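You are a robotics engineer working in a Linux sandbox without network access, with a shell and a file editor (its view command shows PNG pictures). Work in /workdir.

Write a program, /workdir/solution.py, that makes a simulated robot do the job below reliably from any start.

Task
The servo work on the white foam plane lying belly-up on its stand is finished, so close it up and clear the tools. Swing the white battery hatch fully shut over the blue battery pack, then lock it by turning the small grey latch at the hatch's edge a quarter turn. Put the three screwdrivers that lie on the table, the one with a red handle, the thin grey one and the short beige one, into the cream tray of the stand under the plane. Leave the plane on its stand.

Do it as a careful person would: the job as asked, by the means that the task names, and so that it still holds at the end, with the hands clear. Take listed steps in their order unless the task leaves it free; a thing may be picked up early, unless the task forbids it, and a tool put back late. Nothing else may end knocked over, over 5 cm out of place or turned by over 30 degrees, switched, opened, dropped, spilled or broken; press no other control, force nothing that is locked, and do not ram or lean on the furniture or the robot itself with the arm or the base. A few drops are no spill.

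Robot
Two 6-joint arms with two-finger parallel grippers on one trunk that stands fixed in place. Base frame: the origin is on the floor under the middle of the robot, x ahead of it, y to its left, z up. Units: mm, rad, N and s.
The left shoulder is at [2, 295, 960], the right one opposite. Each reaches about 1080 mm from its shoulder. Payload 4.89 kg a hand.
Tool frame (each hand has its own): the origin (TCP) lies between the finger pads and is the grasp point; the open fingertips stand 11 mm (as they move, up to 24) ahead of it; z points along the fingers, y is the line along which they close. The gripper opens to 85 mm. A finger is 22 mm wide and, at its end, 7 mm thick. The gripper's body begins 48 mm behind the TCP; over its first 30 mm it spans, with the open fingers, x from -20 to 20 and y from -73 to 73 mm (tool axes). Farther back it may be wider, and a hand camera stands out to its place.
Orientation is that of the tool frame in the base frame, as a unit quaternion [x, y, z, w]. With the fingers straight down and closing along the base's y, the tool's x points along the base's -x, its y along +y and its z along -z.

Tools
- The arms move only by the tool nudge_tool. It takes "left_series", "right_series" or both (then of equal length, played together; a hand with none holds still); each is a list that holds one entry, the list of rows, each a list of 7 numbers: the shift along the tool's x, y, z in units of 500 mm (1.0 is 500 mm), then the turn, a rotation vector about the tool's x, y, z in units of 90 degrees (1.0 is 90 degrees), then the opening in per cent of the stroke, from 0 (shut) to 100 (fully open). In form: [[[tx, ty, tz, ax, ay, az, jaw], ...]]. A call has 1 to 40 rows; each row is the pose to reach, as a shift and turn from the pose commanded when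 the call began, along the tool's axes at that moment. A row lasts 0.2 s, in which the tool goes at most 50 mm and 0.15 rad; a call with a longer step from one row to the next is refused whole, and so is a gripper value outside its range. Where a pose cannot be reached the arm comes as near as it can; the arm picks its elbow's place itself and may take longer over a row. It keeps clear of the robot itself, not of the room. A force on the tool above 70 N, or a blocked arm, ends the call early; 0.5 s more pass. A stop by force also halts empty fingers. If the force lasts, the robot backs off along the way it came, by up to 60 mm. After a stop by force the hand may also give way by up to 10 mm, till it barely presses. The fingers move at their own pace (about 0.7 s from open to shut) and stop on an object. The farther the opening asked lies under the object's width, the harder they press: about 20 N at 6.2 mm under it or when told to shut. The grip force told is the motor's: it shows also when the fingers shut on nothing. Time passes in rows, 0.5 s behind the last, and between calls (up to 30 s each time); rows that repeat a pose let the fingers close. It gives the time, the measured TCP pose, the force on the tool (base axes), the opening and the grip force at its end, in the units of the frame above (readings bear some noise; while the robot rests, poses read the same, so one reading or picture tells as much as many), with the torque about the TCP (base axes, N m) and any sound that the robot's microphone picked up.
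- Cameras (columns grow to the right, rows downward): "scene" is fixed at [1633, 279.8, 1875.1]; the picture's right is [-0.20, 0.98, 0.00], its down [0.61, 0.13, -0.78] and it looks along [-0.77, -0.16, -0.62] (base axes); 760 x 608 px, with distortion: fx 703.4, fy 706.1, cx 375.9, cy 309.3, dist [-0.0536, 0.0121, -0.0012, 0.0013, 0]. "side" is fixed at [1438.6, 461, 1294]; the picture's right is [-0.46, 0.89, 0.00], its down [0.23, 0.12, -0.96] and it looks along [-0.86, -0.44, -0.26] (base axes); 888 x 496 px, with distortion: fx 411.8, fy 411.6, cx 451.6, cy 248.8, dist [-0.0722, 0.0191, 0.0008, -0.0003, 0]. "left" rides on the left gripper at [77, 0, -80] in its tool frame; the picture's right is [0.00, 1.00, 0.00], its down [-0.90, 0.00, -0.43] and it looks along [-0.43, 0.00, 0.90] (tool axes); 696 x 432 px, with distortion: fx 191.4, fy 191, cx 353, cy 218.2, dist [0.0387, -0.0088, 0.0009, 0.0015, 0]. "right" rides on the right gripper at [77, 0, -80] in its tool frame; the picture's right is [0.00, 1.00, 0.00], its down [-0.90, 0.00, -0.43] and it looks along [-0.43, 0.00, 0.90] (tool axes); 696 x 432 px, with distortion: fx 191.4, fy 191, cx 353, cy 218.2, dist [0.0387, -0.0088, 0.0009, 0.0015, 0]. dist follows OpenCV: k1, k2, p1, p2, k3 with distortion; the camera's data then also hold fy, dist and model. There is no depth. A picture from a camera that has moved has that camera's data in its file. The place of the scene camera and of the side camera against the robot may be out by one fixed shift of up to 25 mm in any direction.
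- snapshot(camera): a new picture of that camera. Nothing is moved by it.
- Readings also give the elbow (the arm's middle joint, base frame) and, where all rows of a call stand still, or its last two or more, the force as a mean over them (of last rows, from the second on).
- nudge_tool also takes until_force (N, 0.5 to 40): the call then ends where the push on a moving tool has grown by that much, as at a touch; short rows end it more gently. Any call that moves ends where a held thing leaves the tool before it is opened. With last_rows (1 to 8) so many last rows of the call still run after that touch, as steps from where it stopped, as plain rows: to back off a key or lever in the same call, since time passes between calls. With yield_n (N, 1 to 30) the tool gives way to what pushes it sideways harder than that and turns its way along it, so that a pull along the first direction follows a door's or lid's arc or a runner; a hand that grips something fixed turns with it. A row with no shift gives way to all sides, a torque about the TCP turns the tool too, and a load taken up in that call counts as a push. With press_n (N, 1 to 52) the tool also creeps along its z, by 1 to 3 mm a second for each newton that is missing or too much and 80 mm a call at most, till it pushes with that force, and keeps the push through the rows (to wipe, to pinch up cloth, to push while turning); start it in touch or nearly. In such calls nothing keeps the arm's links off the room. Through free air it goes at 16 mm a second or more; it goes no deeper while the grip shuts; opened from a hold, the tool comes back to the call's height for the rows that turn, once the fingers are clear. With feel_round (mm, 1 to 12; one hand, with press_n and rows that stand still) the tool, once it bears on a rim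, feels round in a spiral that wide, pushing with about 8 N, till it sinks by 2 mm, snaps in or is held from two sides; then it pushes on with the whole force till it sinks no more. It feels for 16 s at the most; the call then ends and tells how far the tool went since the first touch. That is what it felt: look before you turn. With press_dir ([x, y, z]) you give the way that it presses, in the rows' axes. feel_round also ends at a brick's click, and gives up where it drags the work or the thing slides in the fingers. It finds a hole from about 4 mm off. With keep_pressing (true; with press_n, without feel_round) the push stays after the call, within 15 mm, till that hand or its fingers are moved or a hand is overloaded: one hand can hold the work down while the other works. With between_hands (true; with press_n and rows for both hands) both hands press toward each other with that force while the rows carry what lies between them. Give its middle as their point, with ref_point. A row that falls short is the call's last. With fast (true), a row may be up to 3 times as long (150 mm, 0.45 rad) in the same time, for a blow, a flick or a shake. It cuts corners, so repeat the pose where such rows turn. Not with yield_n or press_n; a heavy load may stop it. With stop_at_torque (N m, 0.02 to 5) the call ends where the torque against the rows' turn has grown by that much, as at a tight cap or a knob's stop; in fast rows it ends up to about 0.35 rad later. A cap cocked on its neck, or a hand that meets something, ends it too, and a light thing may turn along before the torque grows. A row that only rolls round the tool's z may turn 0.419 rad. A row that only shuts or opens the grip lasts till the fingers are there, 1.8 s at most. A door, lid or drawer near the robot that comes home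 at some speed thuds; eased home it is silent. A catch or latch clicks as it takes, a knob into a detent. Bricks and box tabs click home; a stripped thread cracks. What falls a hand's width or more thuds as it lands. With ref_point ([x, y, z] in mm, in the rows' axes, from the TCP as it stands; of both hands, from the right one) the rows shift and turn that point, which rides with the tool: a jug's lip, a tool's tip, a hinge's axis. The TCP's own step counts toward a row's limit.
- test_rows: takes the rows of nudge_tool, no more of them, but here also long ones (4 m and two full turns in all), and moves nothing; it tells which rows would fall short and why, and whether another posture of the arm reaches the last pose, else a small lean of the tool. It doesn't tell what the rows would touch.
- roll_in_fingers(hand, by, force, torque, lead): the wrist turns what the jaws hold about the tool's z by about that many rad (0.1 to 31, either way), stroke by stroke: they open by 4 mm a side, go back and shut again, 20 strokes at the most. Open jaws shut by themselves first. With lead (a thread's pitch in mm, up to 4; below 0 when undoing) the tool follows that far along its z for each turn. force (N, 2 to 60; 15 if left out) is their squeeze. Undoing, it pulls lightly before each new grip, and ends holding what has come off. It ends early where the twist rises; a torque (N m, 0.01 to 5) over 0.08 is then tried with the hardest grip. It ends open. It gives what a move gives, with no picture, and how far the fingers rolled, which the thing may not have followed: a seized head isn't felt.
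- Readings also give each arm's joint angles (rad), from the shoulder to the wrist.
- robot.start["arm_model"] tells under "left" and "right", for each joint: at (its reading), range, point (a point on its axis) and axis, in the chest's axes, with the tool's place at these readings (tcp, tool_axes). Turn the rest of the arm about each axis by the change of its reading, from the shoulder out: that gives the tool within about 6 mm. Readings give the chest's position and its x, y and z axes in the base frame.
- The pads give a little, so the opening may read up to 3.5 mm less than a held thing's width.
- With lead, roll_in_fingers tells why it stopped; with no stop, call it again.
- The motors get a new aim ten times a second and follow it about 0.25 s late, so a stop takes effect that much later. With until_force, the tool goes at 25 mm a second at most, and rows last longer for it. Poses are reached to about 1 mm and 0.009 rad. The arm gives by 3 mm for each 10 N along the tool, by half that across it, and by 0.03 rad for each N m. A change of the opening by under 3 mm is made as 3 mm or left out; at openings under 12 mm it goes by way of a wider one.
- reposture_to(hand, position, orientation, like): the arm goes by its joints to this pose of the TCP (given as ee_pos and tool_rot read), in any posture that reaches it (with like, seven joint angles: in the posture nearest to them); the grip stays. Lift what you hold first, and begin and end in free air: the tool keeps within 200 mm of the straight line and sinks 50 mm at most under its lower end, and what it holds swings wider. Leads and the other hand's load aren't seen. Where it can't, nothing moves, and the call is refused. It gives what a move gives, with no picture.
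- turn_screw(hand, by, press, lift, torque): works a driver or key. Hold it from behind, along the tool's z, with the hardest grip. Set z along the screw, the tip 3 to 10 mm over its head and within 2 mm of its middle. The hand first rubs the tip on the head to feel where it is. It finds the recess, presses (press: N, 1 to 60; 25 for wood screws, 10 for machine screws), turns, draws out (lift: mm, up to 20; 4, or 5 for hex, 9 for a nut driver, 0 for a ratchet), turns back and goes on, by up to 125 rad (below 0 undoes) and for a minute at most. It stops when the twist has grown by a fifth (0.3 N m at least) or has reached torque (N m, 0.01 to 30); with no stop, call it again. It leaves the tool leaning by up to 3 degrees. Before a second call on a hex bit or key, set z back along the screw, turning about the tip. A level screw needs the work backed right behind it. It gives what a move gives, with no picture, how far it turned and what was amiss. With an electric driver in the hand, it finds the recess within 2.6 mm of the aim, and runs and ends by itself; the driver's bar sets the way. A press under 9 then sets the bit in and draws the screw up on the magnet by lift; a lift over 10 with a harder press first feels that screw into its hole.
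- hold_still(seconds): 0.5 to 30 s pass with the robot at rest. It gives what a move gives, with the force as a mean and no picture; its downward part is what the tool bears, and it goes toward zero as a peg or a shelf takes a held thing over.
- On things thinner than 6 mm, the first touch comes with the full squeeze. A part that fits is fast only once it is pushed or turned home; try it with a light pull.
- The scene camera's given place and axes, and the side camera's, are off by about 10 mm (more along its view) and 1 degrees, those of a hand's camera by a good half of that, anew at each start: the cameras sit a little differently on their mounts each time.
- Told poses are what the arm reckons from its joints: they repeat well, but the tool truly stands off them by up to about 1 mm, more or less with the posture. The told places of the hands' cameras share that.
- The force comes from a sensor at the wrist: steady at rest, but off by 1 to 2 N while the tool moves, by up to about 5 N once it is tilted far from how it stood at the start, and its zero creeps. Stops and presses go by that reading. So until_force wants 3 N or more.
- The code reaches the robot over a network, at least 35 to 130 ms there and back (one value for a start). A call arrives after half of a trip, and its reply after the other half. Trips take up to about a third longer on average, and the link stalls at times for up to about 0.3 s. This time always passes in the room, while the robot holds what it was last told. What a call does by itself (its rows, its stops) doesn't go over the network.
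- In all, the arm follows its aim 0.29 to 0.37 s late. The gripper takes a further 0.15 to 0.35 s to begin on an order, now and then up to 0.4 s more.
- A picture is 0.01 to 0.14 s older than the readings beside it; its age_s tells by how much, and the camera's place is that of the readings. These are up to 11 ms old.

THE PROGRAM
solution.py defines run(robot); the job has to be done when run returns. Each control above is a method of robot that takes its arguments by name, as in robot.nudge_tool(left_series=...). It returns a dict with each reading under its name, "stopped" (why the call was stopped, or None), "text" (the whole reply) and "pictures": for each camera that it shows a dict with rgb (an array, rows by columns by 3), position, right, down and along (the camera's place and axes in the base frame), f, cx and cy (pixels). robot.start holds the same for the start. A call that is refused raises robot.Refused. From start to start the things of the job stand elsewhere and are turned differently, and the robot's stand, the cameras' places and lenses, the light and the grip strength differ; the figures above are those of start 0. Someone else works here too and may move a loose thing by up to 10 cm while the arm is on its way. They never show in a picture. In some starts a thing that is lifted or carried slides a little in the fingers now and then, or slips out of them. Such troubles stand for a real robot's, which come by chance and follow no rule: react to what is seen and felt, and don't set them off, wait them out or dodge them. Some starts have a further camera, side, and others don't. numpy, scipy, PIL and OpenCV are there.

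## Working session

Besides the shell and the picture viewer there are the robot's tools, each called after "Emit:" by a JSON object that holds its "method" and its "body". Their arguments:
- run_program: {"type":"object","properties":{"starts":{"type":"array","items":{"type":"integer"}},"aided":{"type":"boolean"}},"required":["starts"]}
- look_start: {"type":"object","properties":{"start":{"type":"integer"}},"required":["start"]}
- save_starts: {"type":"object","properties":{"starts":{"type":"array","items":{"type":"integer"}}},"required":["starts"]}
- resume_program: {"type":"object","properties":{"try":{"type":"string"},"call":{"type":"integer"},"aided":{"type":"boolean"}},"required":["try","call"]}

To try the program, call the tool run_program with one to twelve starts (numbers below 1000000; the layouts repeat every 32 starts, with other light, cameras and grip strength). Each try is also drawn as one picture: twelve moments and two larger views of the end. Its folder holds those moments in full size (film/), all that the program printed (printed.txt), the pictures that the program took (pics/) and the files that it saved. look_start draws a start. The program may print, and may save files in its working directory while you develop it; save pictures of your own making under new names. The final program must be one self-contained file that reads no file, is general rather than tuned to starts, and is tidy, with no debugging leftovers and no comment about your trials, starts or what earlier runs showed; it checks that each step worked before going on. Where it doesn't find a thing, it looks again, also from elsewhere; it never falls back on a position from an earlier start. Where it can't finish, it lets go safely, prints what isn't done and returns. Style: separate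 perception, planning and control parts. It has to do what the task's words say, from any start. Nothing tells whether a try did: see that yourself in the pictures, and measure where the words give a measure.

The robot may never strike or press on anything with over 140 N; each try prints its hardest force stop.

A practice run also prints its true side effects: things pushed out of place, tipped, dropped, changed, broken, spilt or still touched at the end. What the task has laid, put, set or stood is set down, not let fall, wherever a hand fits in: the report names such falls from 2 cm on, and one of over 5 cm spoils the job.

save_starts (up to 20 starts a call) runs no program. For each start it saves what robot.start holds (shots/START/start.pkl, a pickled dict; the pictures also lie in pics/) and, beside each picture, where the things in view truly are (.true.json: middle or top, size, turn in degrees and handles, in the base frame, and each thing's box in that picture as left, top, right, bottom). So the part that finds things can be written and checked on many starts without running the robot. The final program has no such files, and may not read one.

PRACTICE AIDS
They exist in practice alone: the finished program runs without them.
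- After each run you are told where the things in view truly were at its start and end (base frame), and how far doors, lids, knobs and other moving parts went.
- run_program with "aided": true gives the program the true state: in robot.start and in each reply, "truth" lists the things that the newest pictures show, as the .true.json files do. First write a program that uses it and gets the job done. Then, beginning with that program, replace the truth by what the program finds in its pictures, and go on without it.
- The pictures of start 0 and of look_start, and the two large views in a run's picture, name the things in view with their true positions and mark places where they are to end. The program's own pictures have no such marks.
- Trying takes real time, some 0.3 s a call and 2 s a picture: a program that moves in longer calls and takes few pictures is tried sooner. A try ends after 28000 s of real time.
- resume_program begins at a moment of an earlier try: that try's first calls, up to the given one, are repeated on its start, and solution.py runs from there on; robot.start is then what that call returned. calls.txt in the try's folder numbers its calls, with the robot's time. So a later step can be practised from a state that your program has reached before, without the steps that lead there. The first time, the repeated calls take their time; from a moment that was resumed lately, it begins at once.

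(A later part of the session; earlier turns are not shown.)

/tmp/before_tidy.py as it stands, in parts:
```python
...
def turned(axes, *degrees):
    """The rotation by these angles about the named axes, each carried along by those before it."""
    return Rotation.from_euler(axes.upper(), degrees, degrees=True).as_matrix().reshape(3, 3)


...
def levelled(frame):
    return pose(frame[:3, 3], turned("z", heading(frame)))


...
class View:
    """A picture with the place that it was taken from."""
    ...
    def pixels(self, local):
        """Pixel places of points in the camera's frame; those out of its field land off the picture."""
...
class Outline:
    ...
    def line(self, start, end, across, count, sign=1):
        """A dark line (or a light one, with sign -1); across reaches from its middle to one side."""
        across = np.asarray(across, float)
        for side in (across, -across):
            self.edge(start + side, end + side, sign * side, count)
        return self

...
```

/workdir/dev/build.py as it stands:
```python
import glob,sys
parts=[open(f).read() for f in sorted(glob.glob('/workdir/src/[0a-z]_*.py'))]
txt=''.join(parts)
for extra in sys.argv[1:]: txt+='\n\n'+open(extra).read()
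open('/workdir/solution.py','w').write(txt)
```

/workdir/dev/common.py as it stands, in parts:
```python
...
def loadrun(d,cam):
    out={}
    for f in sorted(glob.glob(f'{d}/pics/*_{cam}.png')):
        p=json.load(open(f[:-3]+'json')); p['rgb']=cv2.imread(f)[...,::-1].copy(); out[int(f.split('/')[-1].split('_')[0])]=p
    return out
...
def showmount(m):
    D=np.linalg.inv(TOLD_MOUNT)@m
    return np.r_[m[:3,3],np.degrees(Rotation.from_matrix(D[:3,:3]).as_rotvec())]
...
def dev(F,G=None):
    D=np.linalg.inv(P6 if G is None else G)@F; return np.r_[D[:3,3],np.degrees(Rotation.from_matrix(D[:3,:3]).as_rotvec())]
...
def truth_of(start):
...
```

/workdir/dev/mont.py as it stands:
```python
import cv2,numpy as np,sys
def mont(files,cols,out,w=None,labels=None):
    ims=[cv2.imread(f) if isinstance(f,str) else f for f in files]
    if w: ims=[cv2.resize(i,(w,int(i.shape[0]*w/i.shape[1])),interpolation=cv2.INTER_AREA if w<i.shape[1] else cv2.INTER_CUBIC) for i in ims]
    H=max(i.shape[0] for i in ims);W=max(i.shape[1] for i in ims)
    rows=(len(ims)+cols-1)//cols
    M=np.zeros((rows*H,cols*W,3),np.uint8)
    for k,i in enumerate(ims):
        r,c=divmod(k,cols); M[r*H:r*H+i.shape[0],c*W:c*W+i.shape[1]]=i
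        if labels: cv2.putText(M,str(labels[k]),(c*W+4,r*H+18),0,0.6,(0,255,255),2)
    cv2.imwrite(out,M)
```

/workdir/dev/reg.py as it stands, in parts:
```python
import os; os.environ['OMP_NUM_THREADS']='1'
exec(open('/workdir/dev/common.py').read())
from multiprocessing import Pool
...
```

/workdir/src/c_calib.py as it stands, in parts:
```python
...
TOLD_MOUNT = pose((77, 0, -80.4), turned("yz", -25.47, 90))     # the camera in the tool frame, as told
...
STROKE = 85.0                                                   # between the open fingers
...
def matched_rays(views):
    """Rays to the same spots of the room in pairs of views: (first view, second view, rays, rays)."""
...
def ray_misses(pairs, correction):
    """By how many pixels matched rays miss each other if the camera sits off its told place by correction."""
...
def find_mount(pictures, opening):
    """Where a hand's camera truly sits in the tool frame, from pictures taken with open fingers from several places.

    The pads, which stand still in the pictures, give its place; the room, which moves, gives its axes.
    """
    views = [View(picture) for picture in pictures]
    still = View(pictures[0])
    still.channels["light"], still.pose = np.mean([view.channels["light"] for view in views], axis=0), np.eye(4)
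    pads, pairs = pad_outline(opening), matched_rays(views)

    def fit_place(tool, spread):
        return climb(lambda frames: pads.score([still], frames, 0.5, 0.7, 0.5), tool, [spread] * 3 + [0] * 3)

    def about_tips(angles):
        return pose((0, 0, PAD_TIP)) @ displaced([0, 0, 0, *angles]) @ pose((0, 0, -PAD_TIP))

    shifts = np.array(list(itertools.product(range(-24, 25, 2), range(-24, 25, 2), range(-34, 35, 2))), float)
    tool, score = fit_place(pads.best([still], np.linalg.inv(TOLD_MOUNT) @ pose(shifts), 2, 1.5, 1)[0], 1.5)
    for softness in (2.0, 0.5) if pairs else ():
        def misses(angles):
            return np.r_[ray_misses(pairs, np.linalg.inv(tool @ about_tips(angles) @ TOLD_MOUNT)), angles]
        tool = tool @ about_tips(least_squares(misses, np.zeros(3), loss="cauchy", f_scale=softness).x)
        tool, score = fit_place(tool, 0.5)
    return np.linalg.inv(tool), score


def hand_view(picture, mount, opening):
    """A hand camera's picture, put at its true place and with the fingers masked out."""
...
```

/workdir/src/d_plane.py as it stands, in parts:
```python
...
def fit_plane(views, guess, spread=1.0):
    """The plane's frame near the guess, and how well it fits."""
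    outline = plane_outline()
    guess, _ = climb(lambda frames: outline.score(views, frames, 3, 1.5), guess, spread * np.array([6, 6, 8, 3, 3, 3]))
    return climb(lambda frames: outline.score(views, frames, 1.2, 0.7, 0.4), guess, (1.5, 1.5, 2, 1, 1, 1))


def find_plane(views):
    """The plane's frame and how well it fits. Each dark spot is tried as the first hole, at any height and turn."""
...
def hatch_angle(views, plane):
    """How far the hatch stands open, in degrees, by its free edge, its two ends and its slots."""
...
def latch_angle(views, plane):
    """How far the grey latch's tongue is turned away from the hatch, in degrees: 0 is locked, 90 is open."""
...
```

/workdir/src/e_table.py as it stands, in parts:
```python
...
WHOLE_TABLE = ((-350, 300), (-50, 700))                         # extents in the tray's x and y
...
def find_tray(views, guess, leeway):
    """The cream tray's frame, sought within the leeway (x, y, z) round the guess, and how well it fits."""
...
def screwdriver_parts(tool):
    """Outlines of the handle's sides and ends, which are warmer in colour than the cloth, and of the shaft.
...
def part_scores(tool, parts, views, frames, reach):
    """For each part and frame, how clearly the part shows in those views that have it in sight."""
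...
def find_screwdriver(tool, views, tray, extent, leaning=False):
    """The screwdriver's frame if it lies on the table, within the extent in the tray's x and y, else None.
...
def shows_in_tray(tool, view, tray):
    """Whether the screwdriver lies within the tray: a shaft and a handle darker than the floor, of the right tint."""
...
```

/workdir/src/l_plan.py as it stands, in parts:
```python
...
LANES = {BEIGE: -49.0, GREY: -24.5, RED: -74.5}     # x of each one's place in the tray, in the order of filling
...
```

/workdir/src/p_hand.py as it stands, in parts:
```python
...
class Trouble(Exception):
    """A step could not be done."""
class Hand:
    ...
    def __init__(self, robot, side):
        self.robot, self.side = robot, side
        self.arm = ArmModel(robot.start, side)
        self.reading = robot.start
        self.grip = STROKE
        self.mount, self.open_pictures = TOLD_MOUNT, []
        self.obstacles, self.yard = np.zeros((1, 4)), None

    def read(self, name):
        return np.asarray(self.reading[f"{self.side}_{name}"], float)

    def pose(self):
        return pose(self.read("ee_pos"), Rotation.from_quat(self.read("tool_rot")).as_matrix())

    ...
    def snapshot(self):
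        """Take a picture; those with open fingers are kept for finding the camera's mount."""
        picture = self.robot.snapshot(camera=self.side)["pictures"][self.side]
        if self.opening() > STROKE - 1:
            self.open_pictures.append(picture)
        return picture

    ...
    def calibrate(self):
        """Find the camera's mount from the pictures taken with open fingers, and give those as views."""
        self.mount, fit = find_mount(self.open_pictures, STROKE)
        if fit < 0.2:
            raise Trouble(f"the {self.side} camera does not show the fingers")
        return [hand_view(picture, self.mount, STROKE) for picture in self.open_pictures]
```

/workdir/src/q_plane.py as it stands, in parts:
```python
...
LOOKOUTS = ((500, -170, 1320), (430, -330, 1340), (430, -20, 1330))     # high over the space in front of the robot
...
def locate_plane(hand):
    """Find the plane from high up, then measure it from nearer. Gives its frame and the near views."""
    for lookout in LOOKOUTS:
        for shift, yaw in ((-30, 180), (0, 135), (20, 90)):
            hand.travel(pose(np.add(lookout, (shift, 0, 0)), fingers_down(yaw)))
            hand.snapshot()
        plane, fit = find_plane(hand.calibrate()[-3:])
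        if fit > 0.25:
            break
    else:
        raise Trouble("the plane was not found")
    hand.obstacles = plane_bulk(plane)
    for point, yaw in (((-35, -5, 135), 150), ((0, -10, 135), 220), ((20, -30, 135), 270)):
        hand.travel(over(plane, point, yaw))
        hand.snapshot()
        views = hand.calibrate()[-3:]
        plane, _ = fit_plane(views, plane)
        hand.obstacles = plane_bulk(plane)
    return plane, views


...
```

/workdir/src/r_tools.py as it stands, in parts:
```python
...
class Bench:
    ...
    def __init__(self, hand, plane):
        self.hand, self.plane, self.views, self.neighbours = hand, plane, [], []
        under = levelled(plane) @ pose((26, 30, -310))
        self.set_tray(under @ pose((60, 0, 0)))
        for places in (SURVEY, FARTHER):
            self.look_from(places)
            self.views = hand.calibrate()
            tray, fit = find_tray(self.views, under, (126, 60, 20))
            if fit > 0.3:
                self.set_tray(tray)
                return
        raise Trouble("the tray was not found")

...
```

View /workdir/out/o.png

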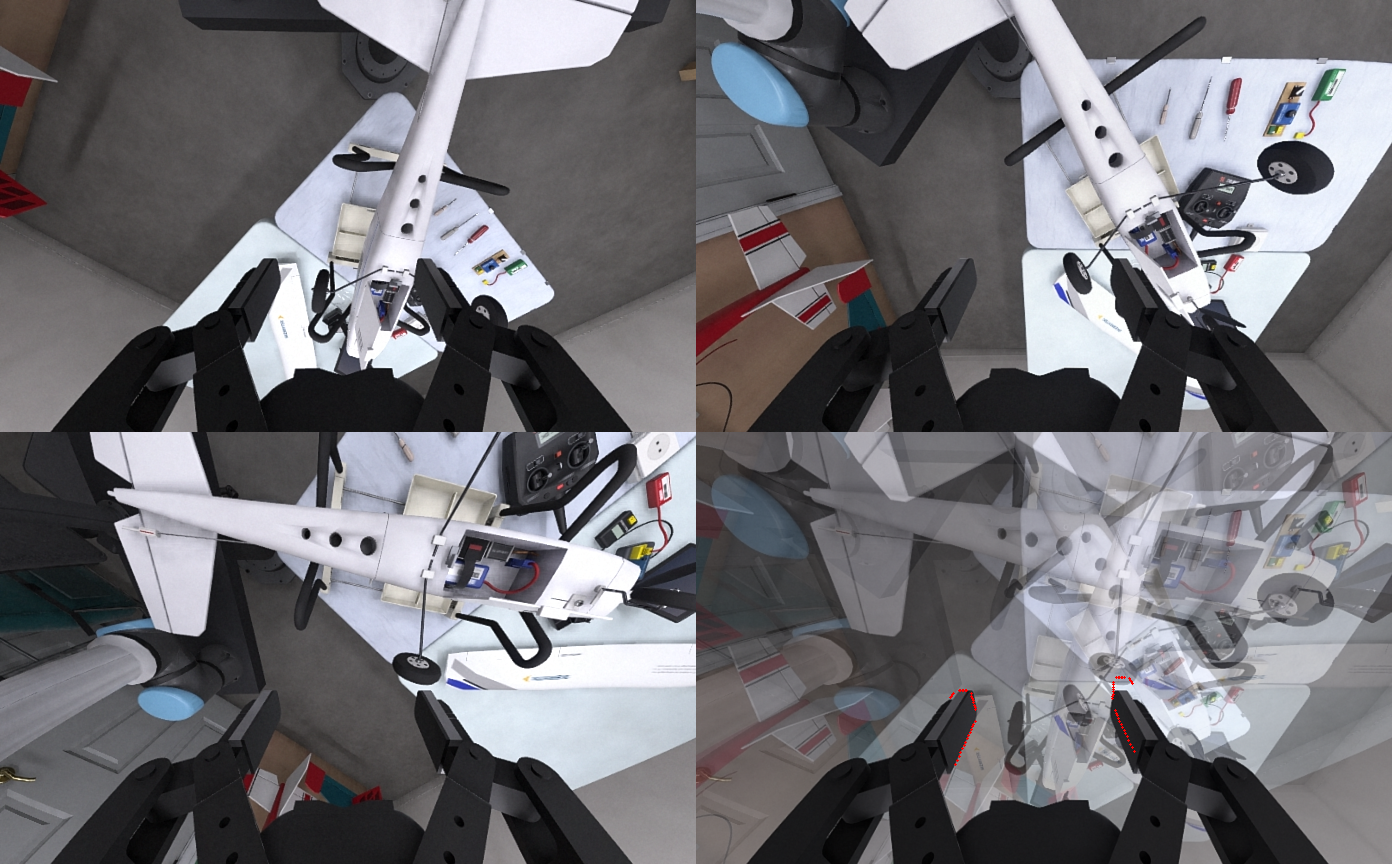

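```bash
cd /workdir; cat > dev/t.py <<'EOF'
exec(open('/workdir/dev/common.py').read())
d='runs/017_start271'
P=loadrun(d,'right'); ks=sorted(P)
views=[View(P[k]) for k in ks[1:]]
pairs=matched_rays(views)
for p in pairs:
    print(views.index(p[0]),views.index(p[1]),len(p[2]),np.round(ray_misses([p],np.eye(4)),1))
ims=[]
for one,two,a,b in pairs:
    im=np.hstack([one.rgb,two.rgb])[...,::-1].astype(np.uint8).copy()
    for (u,v),(u2,v2) in zip(zip(*one.pixels(a)),zip(*two.pixels(b))): cv2.line(im,(int(u),int(v)),(int(u2)+696,int(v2)),(0,200,0),1)
    ims.append(im)
cv2.imwrite('out/o.png',np.vstack(ims))
EOF
python3 dev/t.py
cat > dev/mountstat.py <<'EOF'
import os; os.environ['OMP_NUM_THREADS']='1'
exec(open('/workdir/dev/common.py').read())
from multiprocessing import Pool
cv2.setNumThreads(1)
def one(d):
    out=d[5:]
    for side,ns in (('right',(3,4,6)),('left',(4,))):
        P=loadrun(d,side); pics=[P[k] for k in sorted(P)[1:]]
        for n in ns:
            if len(pics)<n: continue
            m,fit=find_mount(pics[:n],85.); pr=matched_rays([View(p) for p in pics[:n]])
            out+=' |%s%d %s %.2f n%d'%(side[0],n,' '.join('%4.1f'%x for x in showmount(m)[3:]),fit,sum(len(p[2]) for p in pr))
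    return out
if __name__=='__main__':
    ds=sorted(sum([glob.glob(a) for a in sys.argv[1:]],[]))
    with Pool(2) as p:
        for s in p.imap(one,ds): print(s,flush=True)
EOF
time python3 dev/mountstat.py 'runs/017_*' 'runs/016_*'
```

```text
0 1 69 [   2.    -0.3    2.6    0.6    0.6    0.6    1.6 -247.5   -4.4 -149.5  -68.9    1.     3.6   -2.9   -0.4   -0.4   -1.7  -95.3   -0.8   -0.8  -77.7    0.8   -0.9   -7.8    1.9  -46.5   -0.9 -146.2
    3.3   -1.2    6.9    1.4   -1.4   -0.6   -1.3    0.    44.1   -1.2   -1.2   -1.5   48.4   -1.8   -1.3  -32.1   -1.1   -1.3   -1.3   -2.6   -0.1   68.    68.9   -0.7   -0.7   84.4    0.4   -0.7
   -0.5   -0.5   -0.6   -0.6    0.4   -1.1   -1.1  103.7   -0.     0.3  284.3  169.2  178.6]
0 2 26 [  -0.7 -290.6   -0.7    2.7   -1.9  -98.9  -74.9    4.6  -78.6  184.4   -2.    -1.5   98.2  -51.5  -87.     6.6   64.2   -3.4   -3.4   -2.8    4.3    5.9    0.6    4.8  145.2   12.7]
1 2 65 [-206.9 -118.2  -11.6   -1.3 -144.9   -1.4   -1.6   -1.4   -1.9   -1.6   -1.     4.6   -0.   -53.    -1.9   -1.8   -1.    -0.8   -0.1   -2.1   -1.9  -11.5   64.7   -1.    -1.4   -2.    -2.9   -4.
    5.3    3.3   -0.5   -2.6  -17.    -1.6   12.3   10.1   11.5   -2.2   -1.5   -2.2   -1.5   -1.    -1.5   -1.8   66.2  -59.9   -1.5   21.4   -2.3   -1.3   -1.1   -1.3   -1.6   -1.4   -2.    -1.3
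   -1.6 -107.8   11.8 -148.4 -113.1   26.3  -25.9   40.5  142.8]
016_start49 |r3  0.1  0.2 -0.4 0.39 n236 |r4  0.1 -0.0  0.1 0.40 n561 |r6  0.1  0.0  0.1 0.43 n1021 |l4  0.3  0.2  0.2 0.42 n534
016_start50 |r3 -0.2 -0.2  1.3 0.44 n218 |r4 -0.3  0.2  0.5 0.48 n520 |r6 -0.3  0.2  0.4 0.49 n983 |l4 -0.2  0.4 -0.6 0.48 n591
016_start51 |r3  0.2  0.3 -0.3 0.45 n218 |r4  0.2  0.2 -0.4 0.43 n526 |r6  0.3  0.3 -0.5 0.44 n1014 |l4 -0.3  0.5 -1.0 0.40 n535
016_start52 |r3 -0.2 -0.2  0.6 0.35 n200 |r4 -0.3 -0.0  0.1 0.40 n516 |r6 -0.3 -0.0  0.1 0.40 n930 |l4  0.4  0.7  0.1 0.42 n493
016_start53 |r3 -0.1  0.4 -1.1 0.35 n172 |r4 -0.2 -0.5  0.6 0.41 n461 |r6 -0.1 -0.2  0.3 0.47 n880 |l4 -0.6  0.3 -0.7 0.38 n547
016_start54 |r3  0.4  0.2  0.2 0.45 n197 |r4  0.4  0.2  0.2 0.41 n430 |r6  0.4  0.2  0.1 0.40 n969 |l4 -0.2  0.6  0.0 0.38 n401
016_start56 |r3 -0.2 -0.6  0.7 0.40 n216 |r4 -0.1 -0.2 -0.2 0.41 n521 |r6 -0.1 -0.2 -0.2 0.42 n995 |l4 -0.5  0.3 -1.2 0.49 n337
016_start57 |r3 -0.6  0.0 -1.5 0.38 n158 |r4 -0.3 -0.6 -0.0 0.48 n382 |r6 -0.3 -0.6 -0.0 0.51 n727 |l4  0.5 -0.1 -0.4 0.41 n474
016_start59 |r3 -0.0 -0.4  0.7 0.41 n195 |r4 -0.1 -0.2  0.3 0.41 n423 |r6 -0.1 -0.2  0.3 0.45 n801 |l4 -0.1  0.3 -0.6 0.39 n551
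016_start61 |r3  0.8 -0.3  0.1 0.43 n232 |r4  0.9 -0.6  0.8 0.44 n546 |r6  0.9 -0.6  0.7 0.46 n1067 |l4 -0.5 -0.4  0.9 0.40 n545
016_start62 |r3 -0.5  0.3  0.9 0.40 n174 |r4 -0.5  0.9 -0.4 0.47 n400 |r6 -0.5  1.0 -0.4 0.49 n866 |l4  0.2  0.1 -0.3 0.47 n429
016_start63 |r3 -0.5  0.0 -0.6 0.41 n220 |r4 -0.4 -0.3  0.2 0.45 n518 |r6 -0.4 -0.2  0.1 0.46 n926 |l4  0.2 -0.2  0.3 0.56 n540
017_start131 |r3  0.5  0.9 -1.3 0.40 n165 |r4  0.7  0.3 -0.0 0.47 n409 |r6  0.7  0.4 -0.1 0.45 n876 |l4 -0.1 -0.2 -0.4 0.46 n409
017_start166 |r3  0.8 -0.2 -0.2 0.45 n244 |r4  0.8 -0.4  0.3 0.45 n555 |r6  0.8 -0.4  0.2 0.46 n1069 |l4  0.3 -0.1  0.0 0.54 n492
017_start201 |r3  0.1  0.3  0.1 0.41 n215 |r4  0.1  0.3  0.3 0.41 n498 |r6  0.2  0.3  0.2 0.44 n930 |l4  0.1  0.1  0.6 0.48 n511
017_start236 |r3  0.7  0.0  0.9 0.45 n205 |r4  0.6  0.2  0.4 0.45 n473 |r6  0.6  0.2  0.4 0.47 n923 |l4  0.2  0.8 -0.1 0.43 n452
017_start271 |r3  0.7 -1.6  4.9 0.17 n160
017_start306 |r3 -0.5 -0.1  1.0 0.41 n194 |r4 -0.5  0.2 -0.0 0.43 n474 |r6 -0.5  0.3 -0.1 0.45 n909 |l4  0.2 -0.1 -0.4 0.52 n373
017_start341 |r3  0.2  0.5  0.0 0.47 n209 |r4  0.3  0.7 -0.4 0.48 n496 |r6  0.3  0.7 -0.5 0.50 n945 |l4  0.1  0.4 -0.4 0.52 n318
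017_start376 |r3  0.1  0.6  0.0 0.40 n204 |r4  0.1  0.2  0.9 0.41 n490 |r6  0.2  0.3  0.8 0.44 n931 |l4 -0.7 -0.2  0.1 0.45 n488
017_start411 |r3 -0.5 -0.3 -0.7 0.53 n204 |r4 -0.4 -0.4 -0.5 0.51 n469 |r6 -0.5 -0.4 -0.6 0.50 n908 |l4 -0.0 -0.1 -0.1 0.58 n402
017_start446 |r3 -0.7  0.7 -0.6 0.41 n184 |r4 -0.7  0.2  0.5 0.45 n407 |r6 -0.7  0.2  0.5 0.46 n903 |l4 -0.1  0.3 -0.5 0.49 n455
017_start481 |r3  0.3  0.2  0.0 0.42 n217 |r4  0.2  0.3 -0.3 0.43 n519 |r6  0.2  0.3 -0.3 0.46 n1010 |l4 -0.7 -0.1  1.1 0.48 n337
017_start96 |r3  0.0  0.6 -1.6 0.39 n196 |r4  0.1  0.2 -0.6 0.47 n440 |r6  0.1  0.2 -0.7 0.48 n865 |l4  0.9 -0.5  1.0 0.50 n368
real	1m31.524s
user	2m32.035s
sys	0m23.876s
```

View /workdir/out/o.png

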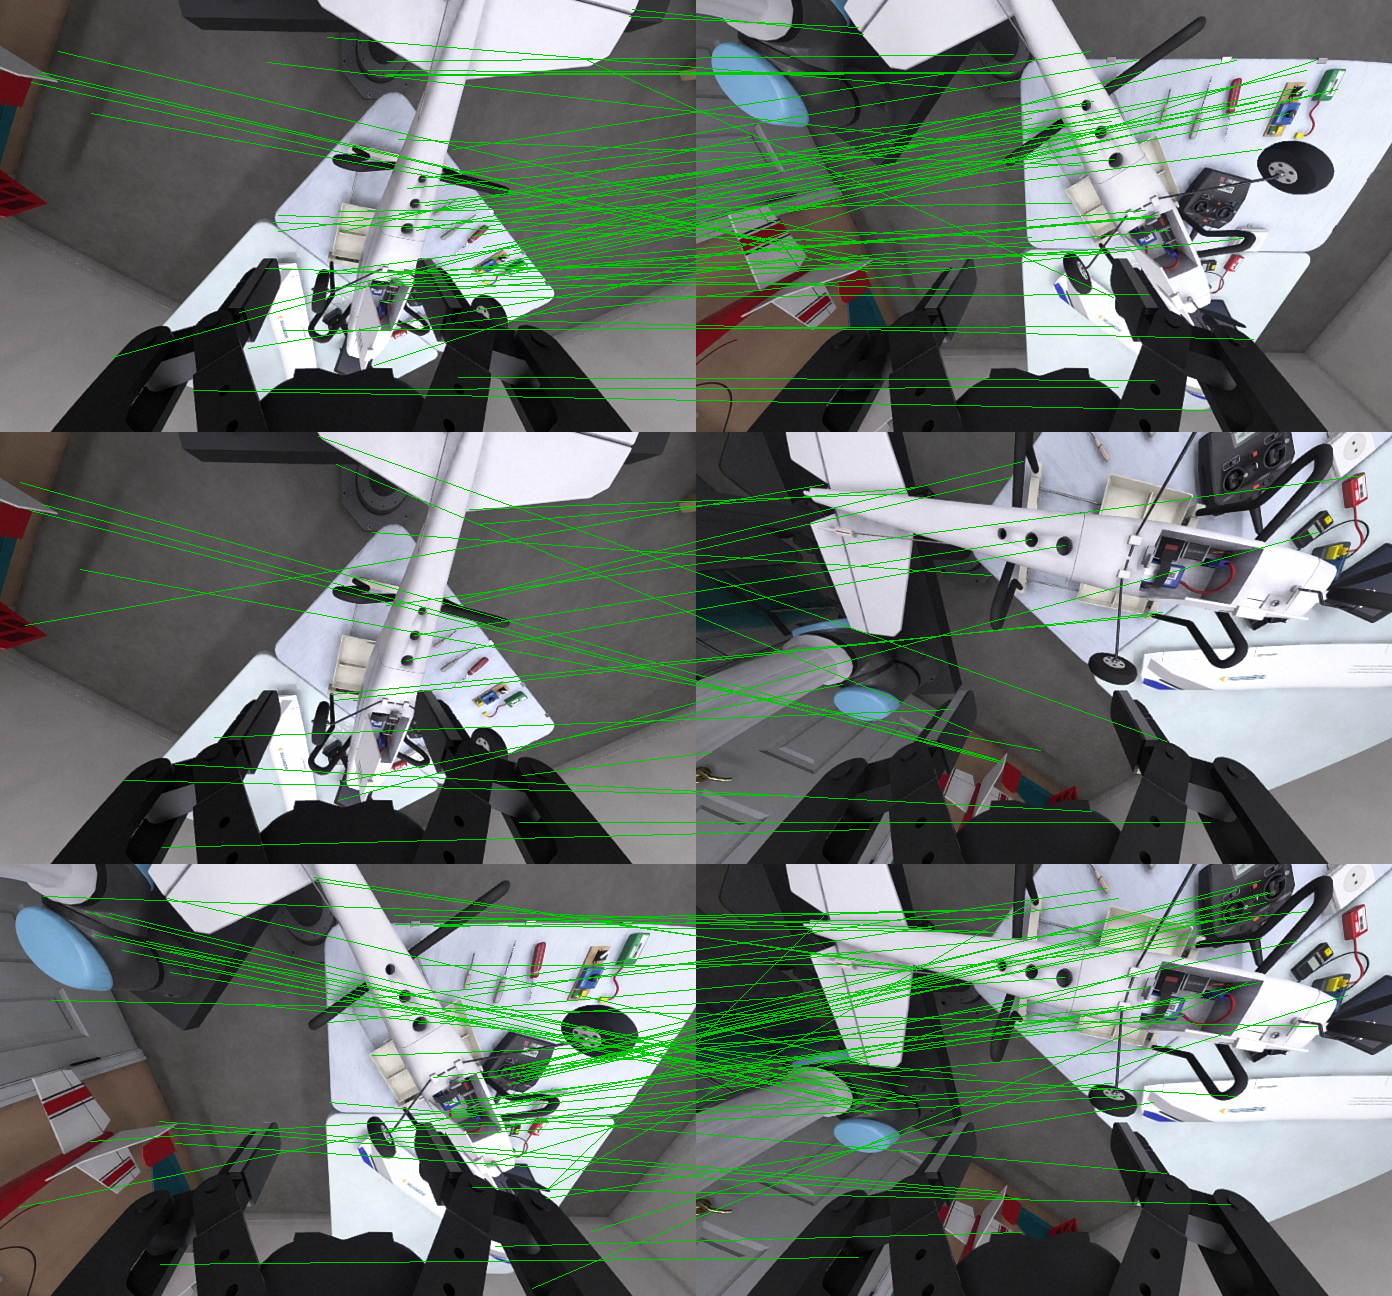

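```bash
cd /workdir; cat > dev/mountstat.py <<'EOF'
import os; os.environ['OMP_NUM_THREADS']='1'
exec(open('/workdir/dev/common.py').read())
from multiprocessing import Pool
cv2.setNumThreads(1)
def one(d):
    out=d[5:]
    P=loadrun(d,'right'); pics=[P[k] for k in sorted(P)]
    for name,ps in (('s+3',pics[:4]),('s+6',pics[:7]),('6',pics[1:7])):
        m,fit=find_mount(ps,85.)
        out+=' |%s %s %.2f'%(name,' '.join('%5.1f'%x for x in showmount(m)),fit)
    return out
if __name__=='__main__':
    ds=sorted(sum([glob.glob(a) for a in sys.argv[1:]],[]))
    with Pool(2) as p:
        for s in p.imap(one,ds): print(s,flush=True)
EOF
time python3 dev/mountstat.py 'runs/017_*' 'runs/016_*'; python3 - <<'EOF'
import pickle,glob,numpy as np
R=[pickle.load(open(f,'rb')) for f in glob.glob('/workdir/shots/*/start.pkl')]
for k in ('right_ee_pos','left_ee_pos','right_opening','right_tool_rot'):
    a=np.array([r[k] for r in R]); print(k,a.min(axis=0),a.max(axis=0))
EOF
```

```text
016_start49 |s+3  82.6   0.2 -79.6   0.0   0.1  -0.2 0.46 |s+6  82.4   0.3 -79.7   0.1   0.1   0.0 0.45 |6  82.4   0.5 -79.8   0.1   0.0   0.1 0.43
016_start50 |s+3  78.4  -4.6 -75.7  -0.3   0.3   0.1 0.48 |s+6  78.4  -4.4 -75.9  -0.3   0.3   0.3 0.49 |6  78.4  -4.2 -75.9  -0.3   0.2   0.4 0.49
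016_start51 |s+3  74.9   6.5 -81.5   0.4   0.3  -0.5 0.52 |s+6  74.9   6.5 -81.4   0.3   0.3  -0.5 0.48 |6  74.9   6.5 -81.4   0.3   0.3  -0.5 0.44
016_start52 |s+3  83.4  -7.1 -83.6  -0.3   0.1  -0.1 0.37 |s+6  83.4  -6.9 -83.6  -0.3   0.1  -0.0 0.40 |6  83.4  -6.6 -83.8  -0.3  -0.0   0.1 0.40
016_start53 |s+3  84.0  -2.2 -81.5  -0.2   0.2  -0.6 0.39 |s+6  84.0  -1.4 -81.6  -0.1   0.0  -0.1 0.47 |6  84.0  -0.5 -81.7  -0.1  -0.2   0.3 0.47
016_start54 |s+3  74.4   8.1 -71.2   0.3   0.1   0.3 0.44 |s+6  74.3   7.8 -71.3   0.3   0.2   0.2 0.40 |6  74.3   7.7 -71.4   0.4   0.2   0.1 0.40
016_start56 |s+3  79.4   3.1 -69.6  -0.2  -0.0  -0.6 0.45 |s+6  79.2   3.5 -69.7  -0.1  -0.1  -0.3 0.42 |6  79.2   3.8 -69.7  -0.1  -0.2  -0.2 0.42
016_start57 |s+3  79.0   4.2 -83.3  -0.3  -0.5  -0.2 0.56 |s+6  79.0   4.3 -83.4  -0.3  -0.6  -0.0 0.54 |6  79.0   4.4 -83.4  -0.3  -0.6  -0.0 0.51
016_start59 |s+3  74.9   2.4 -70.8  -0.1  -0.0  -0.1 0.52 |s+6  74.9   3.0 -70.8  -0.1  -0.1   0.2 0.49 |6  74.9   3.2 -70.8  -0.1  -0.2   0.3 0.45
016_start61 |s+3  72.3   0.7 -79.0   0.9  -0.5   0.5 0.51 |s+6  72.3   0.8 -79.0   0.9  -0.5   0.6 0.50 |6  72.3   0.9 -79.0   0.9  -0.6   0.7 0.46
016_start62 |s+3  77.4  -1.6 -81.0  -0.6   1.0  -0.6 0.52 |s+6  77.2  -1.5 -81.1  -0.5   1.0  -0.5 0.51 |6  77.3  -1.4 -81.1  -0.5   1.0  -0.4 0.49
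016_start63 |s+3  80.8  -2.9 -89.7  -0.6  -0.2  -0.2 0.43 |s+6  80.4  -2.6 -89.9  -0.4  -0.2  -0.0 0.46 |6  80.4  -2.5 -89.9  -0.4  -0.2   0.1 0.46
017_start131 |s+3  77.6  -1.2 -91.2   0.6   0.2   0.0 0.49 |s+6  77.4  -1.6 -91.4   0.7   0.4  -0.1 0.47 |6  77.4  -1.6 -91.4   0.7   0.4  -0.1 0.45
017_start166 |s+3  73.1   3.5 -77.3   0.8  -0.3   0.1 0.43 |s+6  73.1   3.8 -77.1   0.8  -0.3   0.2 0.44 |6  73.1   3.9 -77.1   0.8  -0.4   0.2 0.46
017_start201 |s+3  81.2   2.3 -85.2   0.1   0.4  -0.0 0.40 |s+6  80.9   2.5 -85.3   0.2   0.4   0.1 0.43 |6  80.9   2.7 -85.3   0.2   0.3   0.2 0.44
017_start236 |s+3  74.7   1.3 -72.3   0.7   0.3   0.3 0.54 |s+6  74.7   1.7 -72.2   0.6   0.2   0.4 0.51 |6  74.7   1.7 -72.3   0.6   0.2   0.4 0.47
017_start271 |s+3  79.5   2.4 -84.5   0.6   0.6  -0.1 0.44 |s+6  79.5   2.4 -84.5   0.6   0.6  -0.1 0.44 |6  73.3   9.7 -83.6   0.7  -1.6   4.9 0.17
017_start306 |s+3  77.0   6.0 -80.0  -0.5   0.2   0.1 0.52 |s+6  77.1   5.7 -80.0  -0.5   0.3  -0.0 0.49 |6  77.1   5.7 -80.0  -0.5   0.3  -0.1 0.45
017_start341 |s+3  74.3  -4.3 -75.6   0.3   0.9  -0.9 0.54 |s+6  74.4  -3.6 -75.9   0.2   0.7  -0.5 0.54 |6  74.4  -3.5 -75.9   0.3   0.7  -0.5 0.50
017_start376 |s+3  79.7   4.4 -88.0   0.1   0.4   0.4 0.42 |s+6  79.6   4.7 -87.8   0.1   0.4   0.7 0.44 |6  79.5   4.9 -87.9   0.2   0.3   0.8 0.44
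017_start411 |s+3  68.4  -1.6 -70.4  -0.5  -0.4  -0.5 0.59 |s+6  68.5  -1.6 -70.4  -0.5  -0.4  -0.6 0.54 |6  68.5  -1.6 -70.4  -0.5  -0.4  -0.6 0.50
017_start446 |s+3  79.1   5.8 -68.4  -0.7   0.2   0.4 0.56 |s+6  79.2   5.9 -68.3  -0.7   0.2   0.4 0.50 |6  79.2   5.9 -68.3  -0.7   0.2   0.5 0.46
017_start481 |s+3  72.6  -4.7 -78.7   0.2   0.5  -0.6 0.40 |s+6  72.6  -4.3 -78.7   0.2   0.4  -0.4 0.45 |6  72.5  -4.1 -78.8   0.2   0.3  -0.3 0.46
017_start96 |s+3  77.0   1.3 -84.3   0.1   0.1  -0.5 0.44 |s+6  76.9   1.3 -84.3   0.1   0.1  -0.6 0.47 |6  77.0   1.1 -84.1   0.1   0.2  -0.7 0.48
right_ee_pos [ 266.8 -530.5 1318.8] [ 379.4  -80.5 1380.1]
left_ee_pos [ 327.   125.5 1318.8] [ 367.   209.3 1381.1]
right_opening 85.0 85.3
right_tool_rot [-0.001  1.    -0.001 -0.001] [0.001 1.    0.001 0.001]
real	0m58.856s
user	1m35.551s
sys	0m14.850s
```

```bash
cd /workdir; python3 - <<'EOF'
def sub(p,old,new):
    p='src/'+p+'.py'; s=open(p).read(); assert s.count(old)==1,(p,old); open(p,'w').write(s.replace(old,new))
sub('p_hand','''        self.mount, self.open_pictures = TOLD_MOUNT, []
''','''        self.mount, self.calibrated, self.open_pictures = TOLD_MOUNT, False, []
''')
sub('p_hand','''        self.mount, fit = find_mount(self.open_pictures, STROKE)
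        if fit < 0.2:
            raise Trouble(f"the {self.side} camera does not show the fingers")
''','''        mount, fit = find_mount(self.open_pictures, STROKE) if self.open_pictures else (None, 0)
        if fit > 0.25:
            self.mount, self.calibrated = mount, True
''')
sub('q_plane','''    for lookout in LOOKOUTS:
''','''    hand.snapshot()
    for lookout in LOOKOUTS:
''')
sub('q_plane','''        if fit > 0.25:
            break''','''        if hand.calibrated and fit > 0.25:
            break''')
sub('r_tools','''            if fit > 0.3:''','''            if hand.calibrated and fit > 0.3:''')
sub('c_calib','''    The pads, which stand still in the pictures, give its place; the room, which moves, gives its axes.
''','''    The pads, which stand still in the pictures, give its place; the room, which moves, gives its axes. For that the
    hand has to have shifted between the pictures, not only turned.
''')
EOF
python3 dev/build.py
cat > dev/margins.py <<'EOF'
import os; os.environ['OMP_NUM_THREADS']='1'
exec(open('/workdir/dev/common.py').read())
from multiprocessing import Pool
cv2.setNumThreads(1)
_climb=climb; LAST=[]
def climb(*a,**k):
    r=_climb(*a,**k); LAST.append(r); return r
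def one(d):
    start=int(d.split('start')[1]); T=truth_of(start); out='%-13s'%d[5:]
    P=loadrun(d,'right'); R=[P[k] for k in sorted(P)]
    if int(d[5:8])>17: R=R[1:]
    if len(R)<13: return out
    m,f=find_mount(R[:4],85.); V=[hand_view(p,m,85.) for p in R[1:4]]
    plane,f1=find_plane(V); e=dev(plane,T['plane'])
    m,f=find_mount(R[:7],85.); V=[hand_view(p,m,85.) for p in R]
    plane,f2=fit_plane(V[4:7],plane); plane,f2=fit_plane(V[4:7],plane); h0=hatch_angle(V[4:7],plane)
    plane,f3=fit_plane(V[7:10],plane,.5); h1,l0=hatch_angle(V[7:10],plane),latch_angle(V[7:10],plane)
    plane,f4=fit_plane(V[10:13],plane,.5); l1=latch_angle(V[10:13],plane)
    out+=' plane %.2f (off %4.1f) %.2f %.2f %.2f hatch %5.1f %4.1f latch %4.1f %4.1f'%(f1,np.linalg.norm(e[:3]),f2,f3,f4,h0,h1,l0,l1)
    P=loadrun(d,'left'); L=[P[k] for k in sorted(P)[1:]]
    m,f=find_mount(L[:4],85.); V=[hand_view(p,m,85.) for p in L[:4]+L[-5:]]
    tray,ft=find_tray(V[:4],levelled(plane)@pose((26,30,-310)),(126,60,20))
    out+=' | mount %.2f tray %.2f (%4.1f) sd'%(f,ft,np.linalg.norm(dev(tray,T['tray'])[:3]))
    for t in LANES:
        fr=find_screwdriver(t,V[:4],tray,WHOLE_TABLE)
        if fr is None: out+=' NONE'; continue
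        *h,r,s=part_scores(t,screwdriver_parts(t),V[:4],fr[None],3)[:,0]; out+=' %.2f'%min(*h,.8*max(r,s))
    out+=' in'
    for t in LANES: shows_in_tray(t,V[4],tray); out+=' %.2f'%LAST[-1][1]
    return out
if __name__=='__main__':
    ds=sorted(sum([glob.glob(a) for a in sys.argv[1:]],[]))
    with Pool(2) as p:
        for s in p.imap(one,ds): print(s,flush=True)
EOF
time python3 dev/margins.py 'runs/017_*' 'runs/016_*'
```

```text
016_start49   plane 0.39 (off  3.0) 0.50 0.39 0.39 hatch  79.5  0.5 latch 93.0 -1.0 | mount 0.42 tray 0.60 ( 2.8) sd 0.67 0.68 0.56 in 0.84 0.78 0.83
016_start50   plane 0.43 (off  2.6) 0.53 0.38 0.37 hatch  80.5  1.0 latch 91.0 -0.5 | mount 0.48 tray 0.75 ( 1.6) sd 0.70 0.63 0.71 in 0.89 0.89 0.89
016_start51   plane 0.43 (off  1.2) 0.54 0.39 0.39 hatch  80.0  0.5 latch 91.5 -1.0 | mount 0.40 tray 0.61 ( 2.8) sd 0.66 0.62 0.59 in 0.84 0.82 0.80
016_start52   plane 0.36 (off  2.7) 0.46 0.38 0.38 hatch  79.5  0.0 latch 92.5 -1.5 | mount 0.42 tray 0.66 ( 1.6) sd 0.58 0.61 0.65 in 0.74 0.72 0.79
016_start53   plane 0.44 (off  3.9) 0.55 0.41 0.40 hatch  78.5  0.5 latch 92.0 -1.0 | mount 0.38 tray 0.60 ( 2.0) sd 0.60 0.60 0.64 in 0.79 0.83 0.85
016_start54   plane 0.42 (off  2.5) 0.50 0.35 0.35 hatch  79.0  0.0 latch 93.0 -1.5 | mount 0.38 tray 0.50 ( 2.1) sd 0.59 0.59 0.67 in 0.76 0.79 0.79
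016_start56   plane 0.44 (off  3.9) 0.54 0.36 0.36 hatch  79.0  0.5 latch 91.5 -0.5 | mount 0.49 tray 0.70 ( 3.4) sd 0.69 0.67 0.70 in 0.89 0.90 0.92
016_start57   plane 0.47 (off  2.6) 0.57 0.40 0.40 hatch  80.5  0.0 latch 92.0  0.5 | mount 0.41 tray 0.59 ( 1.8) sd 0.68 0.63 0.62 in 0.85 0.82 0.83
016_start59   plane 0.47 (off  2.4) 0.57 0.37 0.36 hatch  80.0  1.0 latch 92.5 -1.0 | mount 0.39 tray 0.66 ( 1.3) sd 0.67 0.64 0.71 in 0.79 0.88 0.89
016_start61   plane 0.44 (off  1.6) 0.52 0.38 0.37 hatch  80.0  1.0 latch 92.0  0.5 | mount 0.40 tray 0.63 ( 4.7) sd 0.68 0.65 0.61 in 0.79 0.80 0.84
016_start62   plane 0.46 (off  2.4) 0.54 0.40 0.39 hatch  79.5  0.5 latch 92.0  0.5 | mount 0.47 tray 0.69 ( 2.3) sd 0.71 0.69 0.63 in 0.76 0.94 0.92
016_start63   plane 0.43 (off  2.8) 0.51 0.41 0.40 hatch  80.5  1.0 latch 91.0 -1.0 | mount 0.56 tray 0.77 ( 0.8) sd 0.71 0.67 0.66 in 0.88 0.87 0.91
017_start131  plane 0.44 (off  1.9) 0.49 0.39 0.40 hatch  80.5  0.5 latch 91.0 -1.0 | mount 0.46 tray 0.57 ( 1.0) sd 0.71 0.68 0.75 in 0.90 0.91 0.91
017_start166  plane 0.42 (off  2.4) 0.53 0.37 0.37 hatch  80.0  1.5 latch 91.0 -2.0 | mount 0.54 tray 0.79 ( 1.1) sd 0.73 0.70 0.62 in 0.91 0.93 0.89
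017_start201  plane 0.40 (off  1.9) 0.51 0.39 0.39 hatch  80.5  0.5 latch 92.0 -1.0 | mount 0.48 tray 0.66 ( 1.7) sd 0.73 0.69 0.77 in 0.76 0.91 0.86
017_start236  plane 0.45 (off  1.7) 0.54 0.36 0.36 hatch  80.0  0.5 latch 90.0 -1.0 | mount 0.43 tray 0.69 ( 0.6) sd 0.69 0.67 0.63 in 0.93 0.93 0.93
017_start271 
017_start306  plane 0.44 (off  1.9) 0.55 0.38 0.39 hatch  80.0  0.5 latch 91.5  0.5 | mount 0.52 tray 0.73 ( 1.7) sd 0.73 0.69 0.75 in 0.89 0.93 0.94
017_start341  plane 0.44 (off  2.6) 0.53 0.37 0.38 hatch  80.0  1.0 latch 92.0  0.0 | mount 0.52 tray 0.67 ( 0.5) sd 0.72 0.69 0.79 in 0.92 0.91 0.93
017_start376  plane 0.42 (off  2.8) 0.51 0.40 0.39 hatch  80.0  1.0 latch 91.5 -1.0 | mount 0.45 tray 0.66 ( 3.1) sd 0.71 0.69 0.69 in 0.55 0.88 0.86
017_start411  plane 0.45 (off  1.8) 0.55 0.35 0.35 hatch  80.0  1.0 latch 90.5  0.0 | mount 0.58 tray 0.70 ( 2.6) sd 0.74 0.70 0.74 in 0.93 0.93 0.96
017_start446  plane 0.50 (off  1.6) 0.56 0.35 0.36 hatch  80.0  0.5 latch 91.5 -0.5 | mount 0.49 tray 0.70 ( 2.0) sd 0.71 0.67 0.62 in 0.92 0.91 0.91
017_start481  plane 0.40 (off  1.9) 0.51 0.36 0.35 hatch  80.0  1.0 latch 92.5 -2.0 | mount 0.48 tray 0.77 ( 6.3) sd 0.75 0.70 0.79 in 0.91 0.90 0.93
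017_start96   plane 0.46 (off  1.7) 0.53 0.39 0.39 hatch  80.0  1.0 latch 91.0 -1.5 | mount 0.50 tray 0.78 ( 4.2) sd 0.75 0.72 0.80 in 0.77 0.87 0.91
real	2m4.908s
user	3m55.036s
sys	0m6.752s
```

```bash
cd /workdir; cat > dev/t.py <<'EOF'
exec(open('/workdir/dev/common.py').read())
rows=[]
for d in ('runs/017_start96','runs/017_start376'):
    P=loadrun(d,'left'); ks=sorted(P); print(ks)
    sel=[ks[5],ks[6],ks[10],ks[11]]
    rows.append(np.hstack([P[k]['rgb'][20:400,130:570,::-1] for k in sel]))
cv2.imwrite('out/o.png',np.vstack(rows))
EOF
python3 dev/t.py
```

```text
[0, 53, 56, 58, 60, 63, 76, 78, 81, 83, 86, 105, 108, 111, 130, 133, 151, 154, 156, 158, 160]
[0, 53, 56, 58, 60, 63, 75, 77, 79, 82, 85, 105, 108, 127, 129, 148, 150, 152, 154, 157]
```

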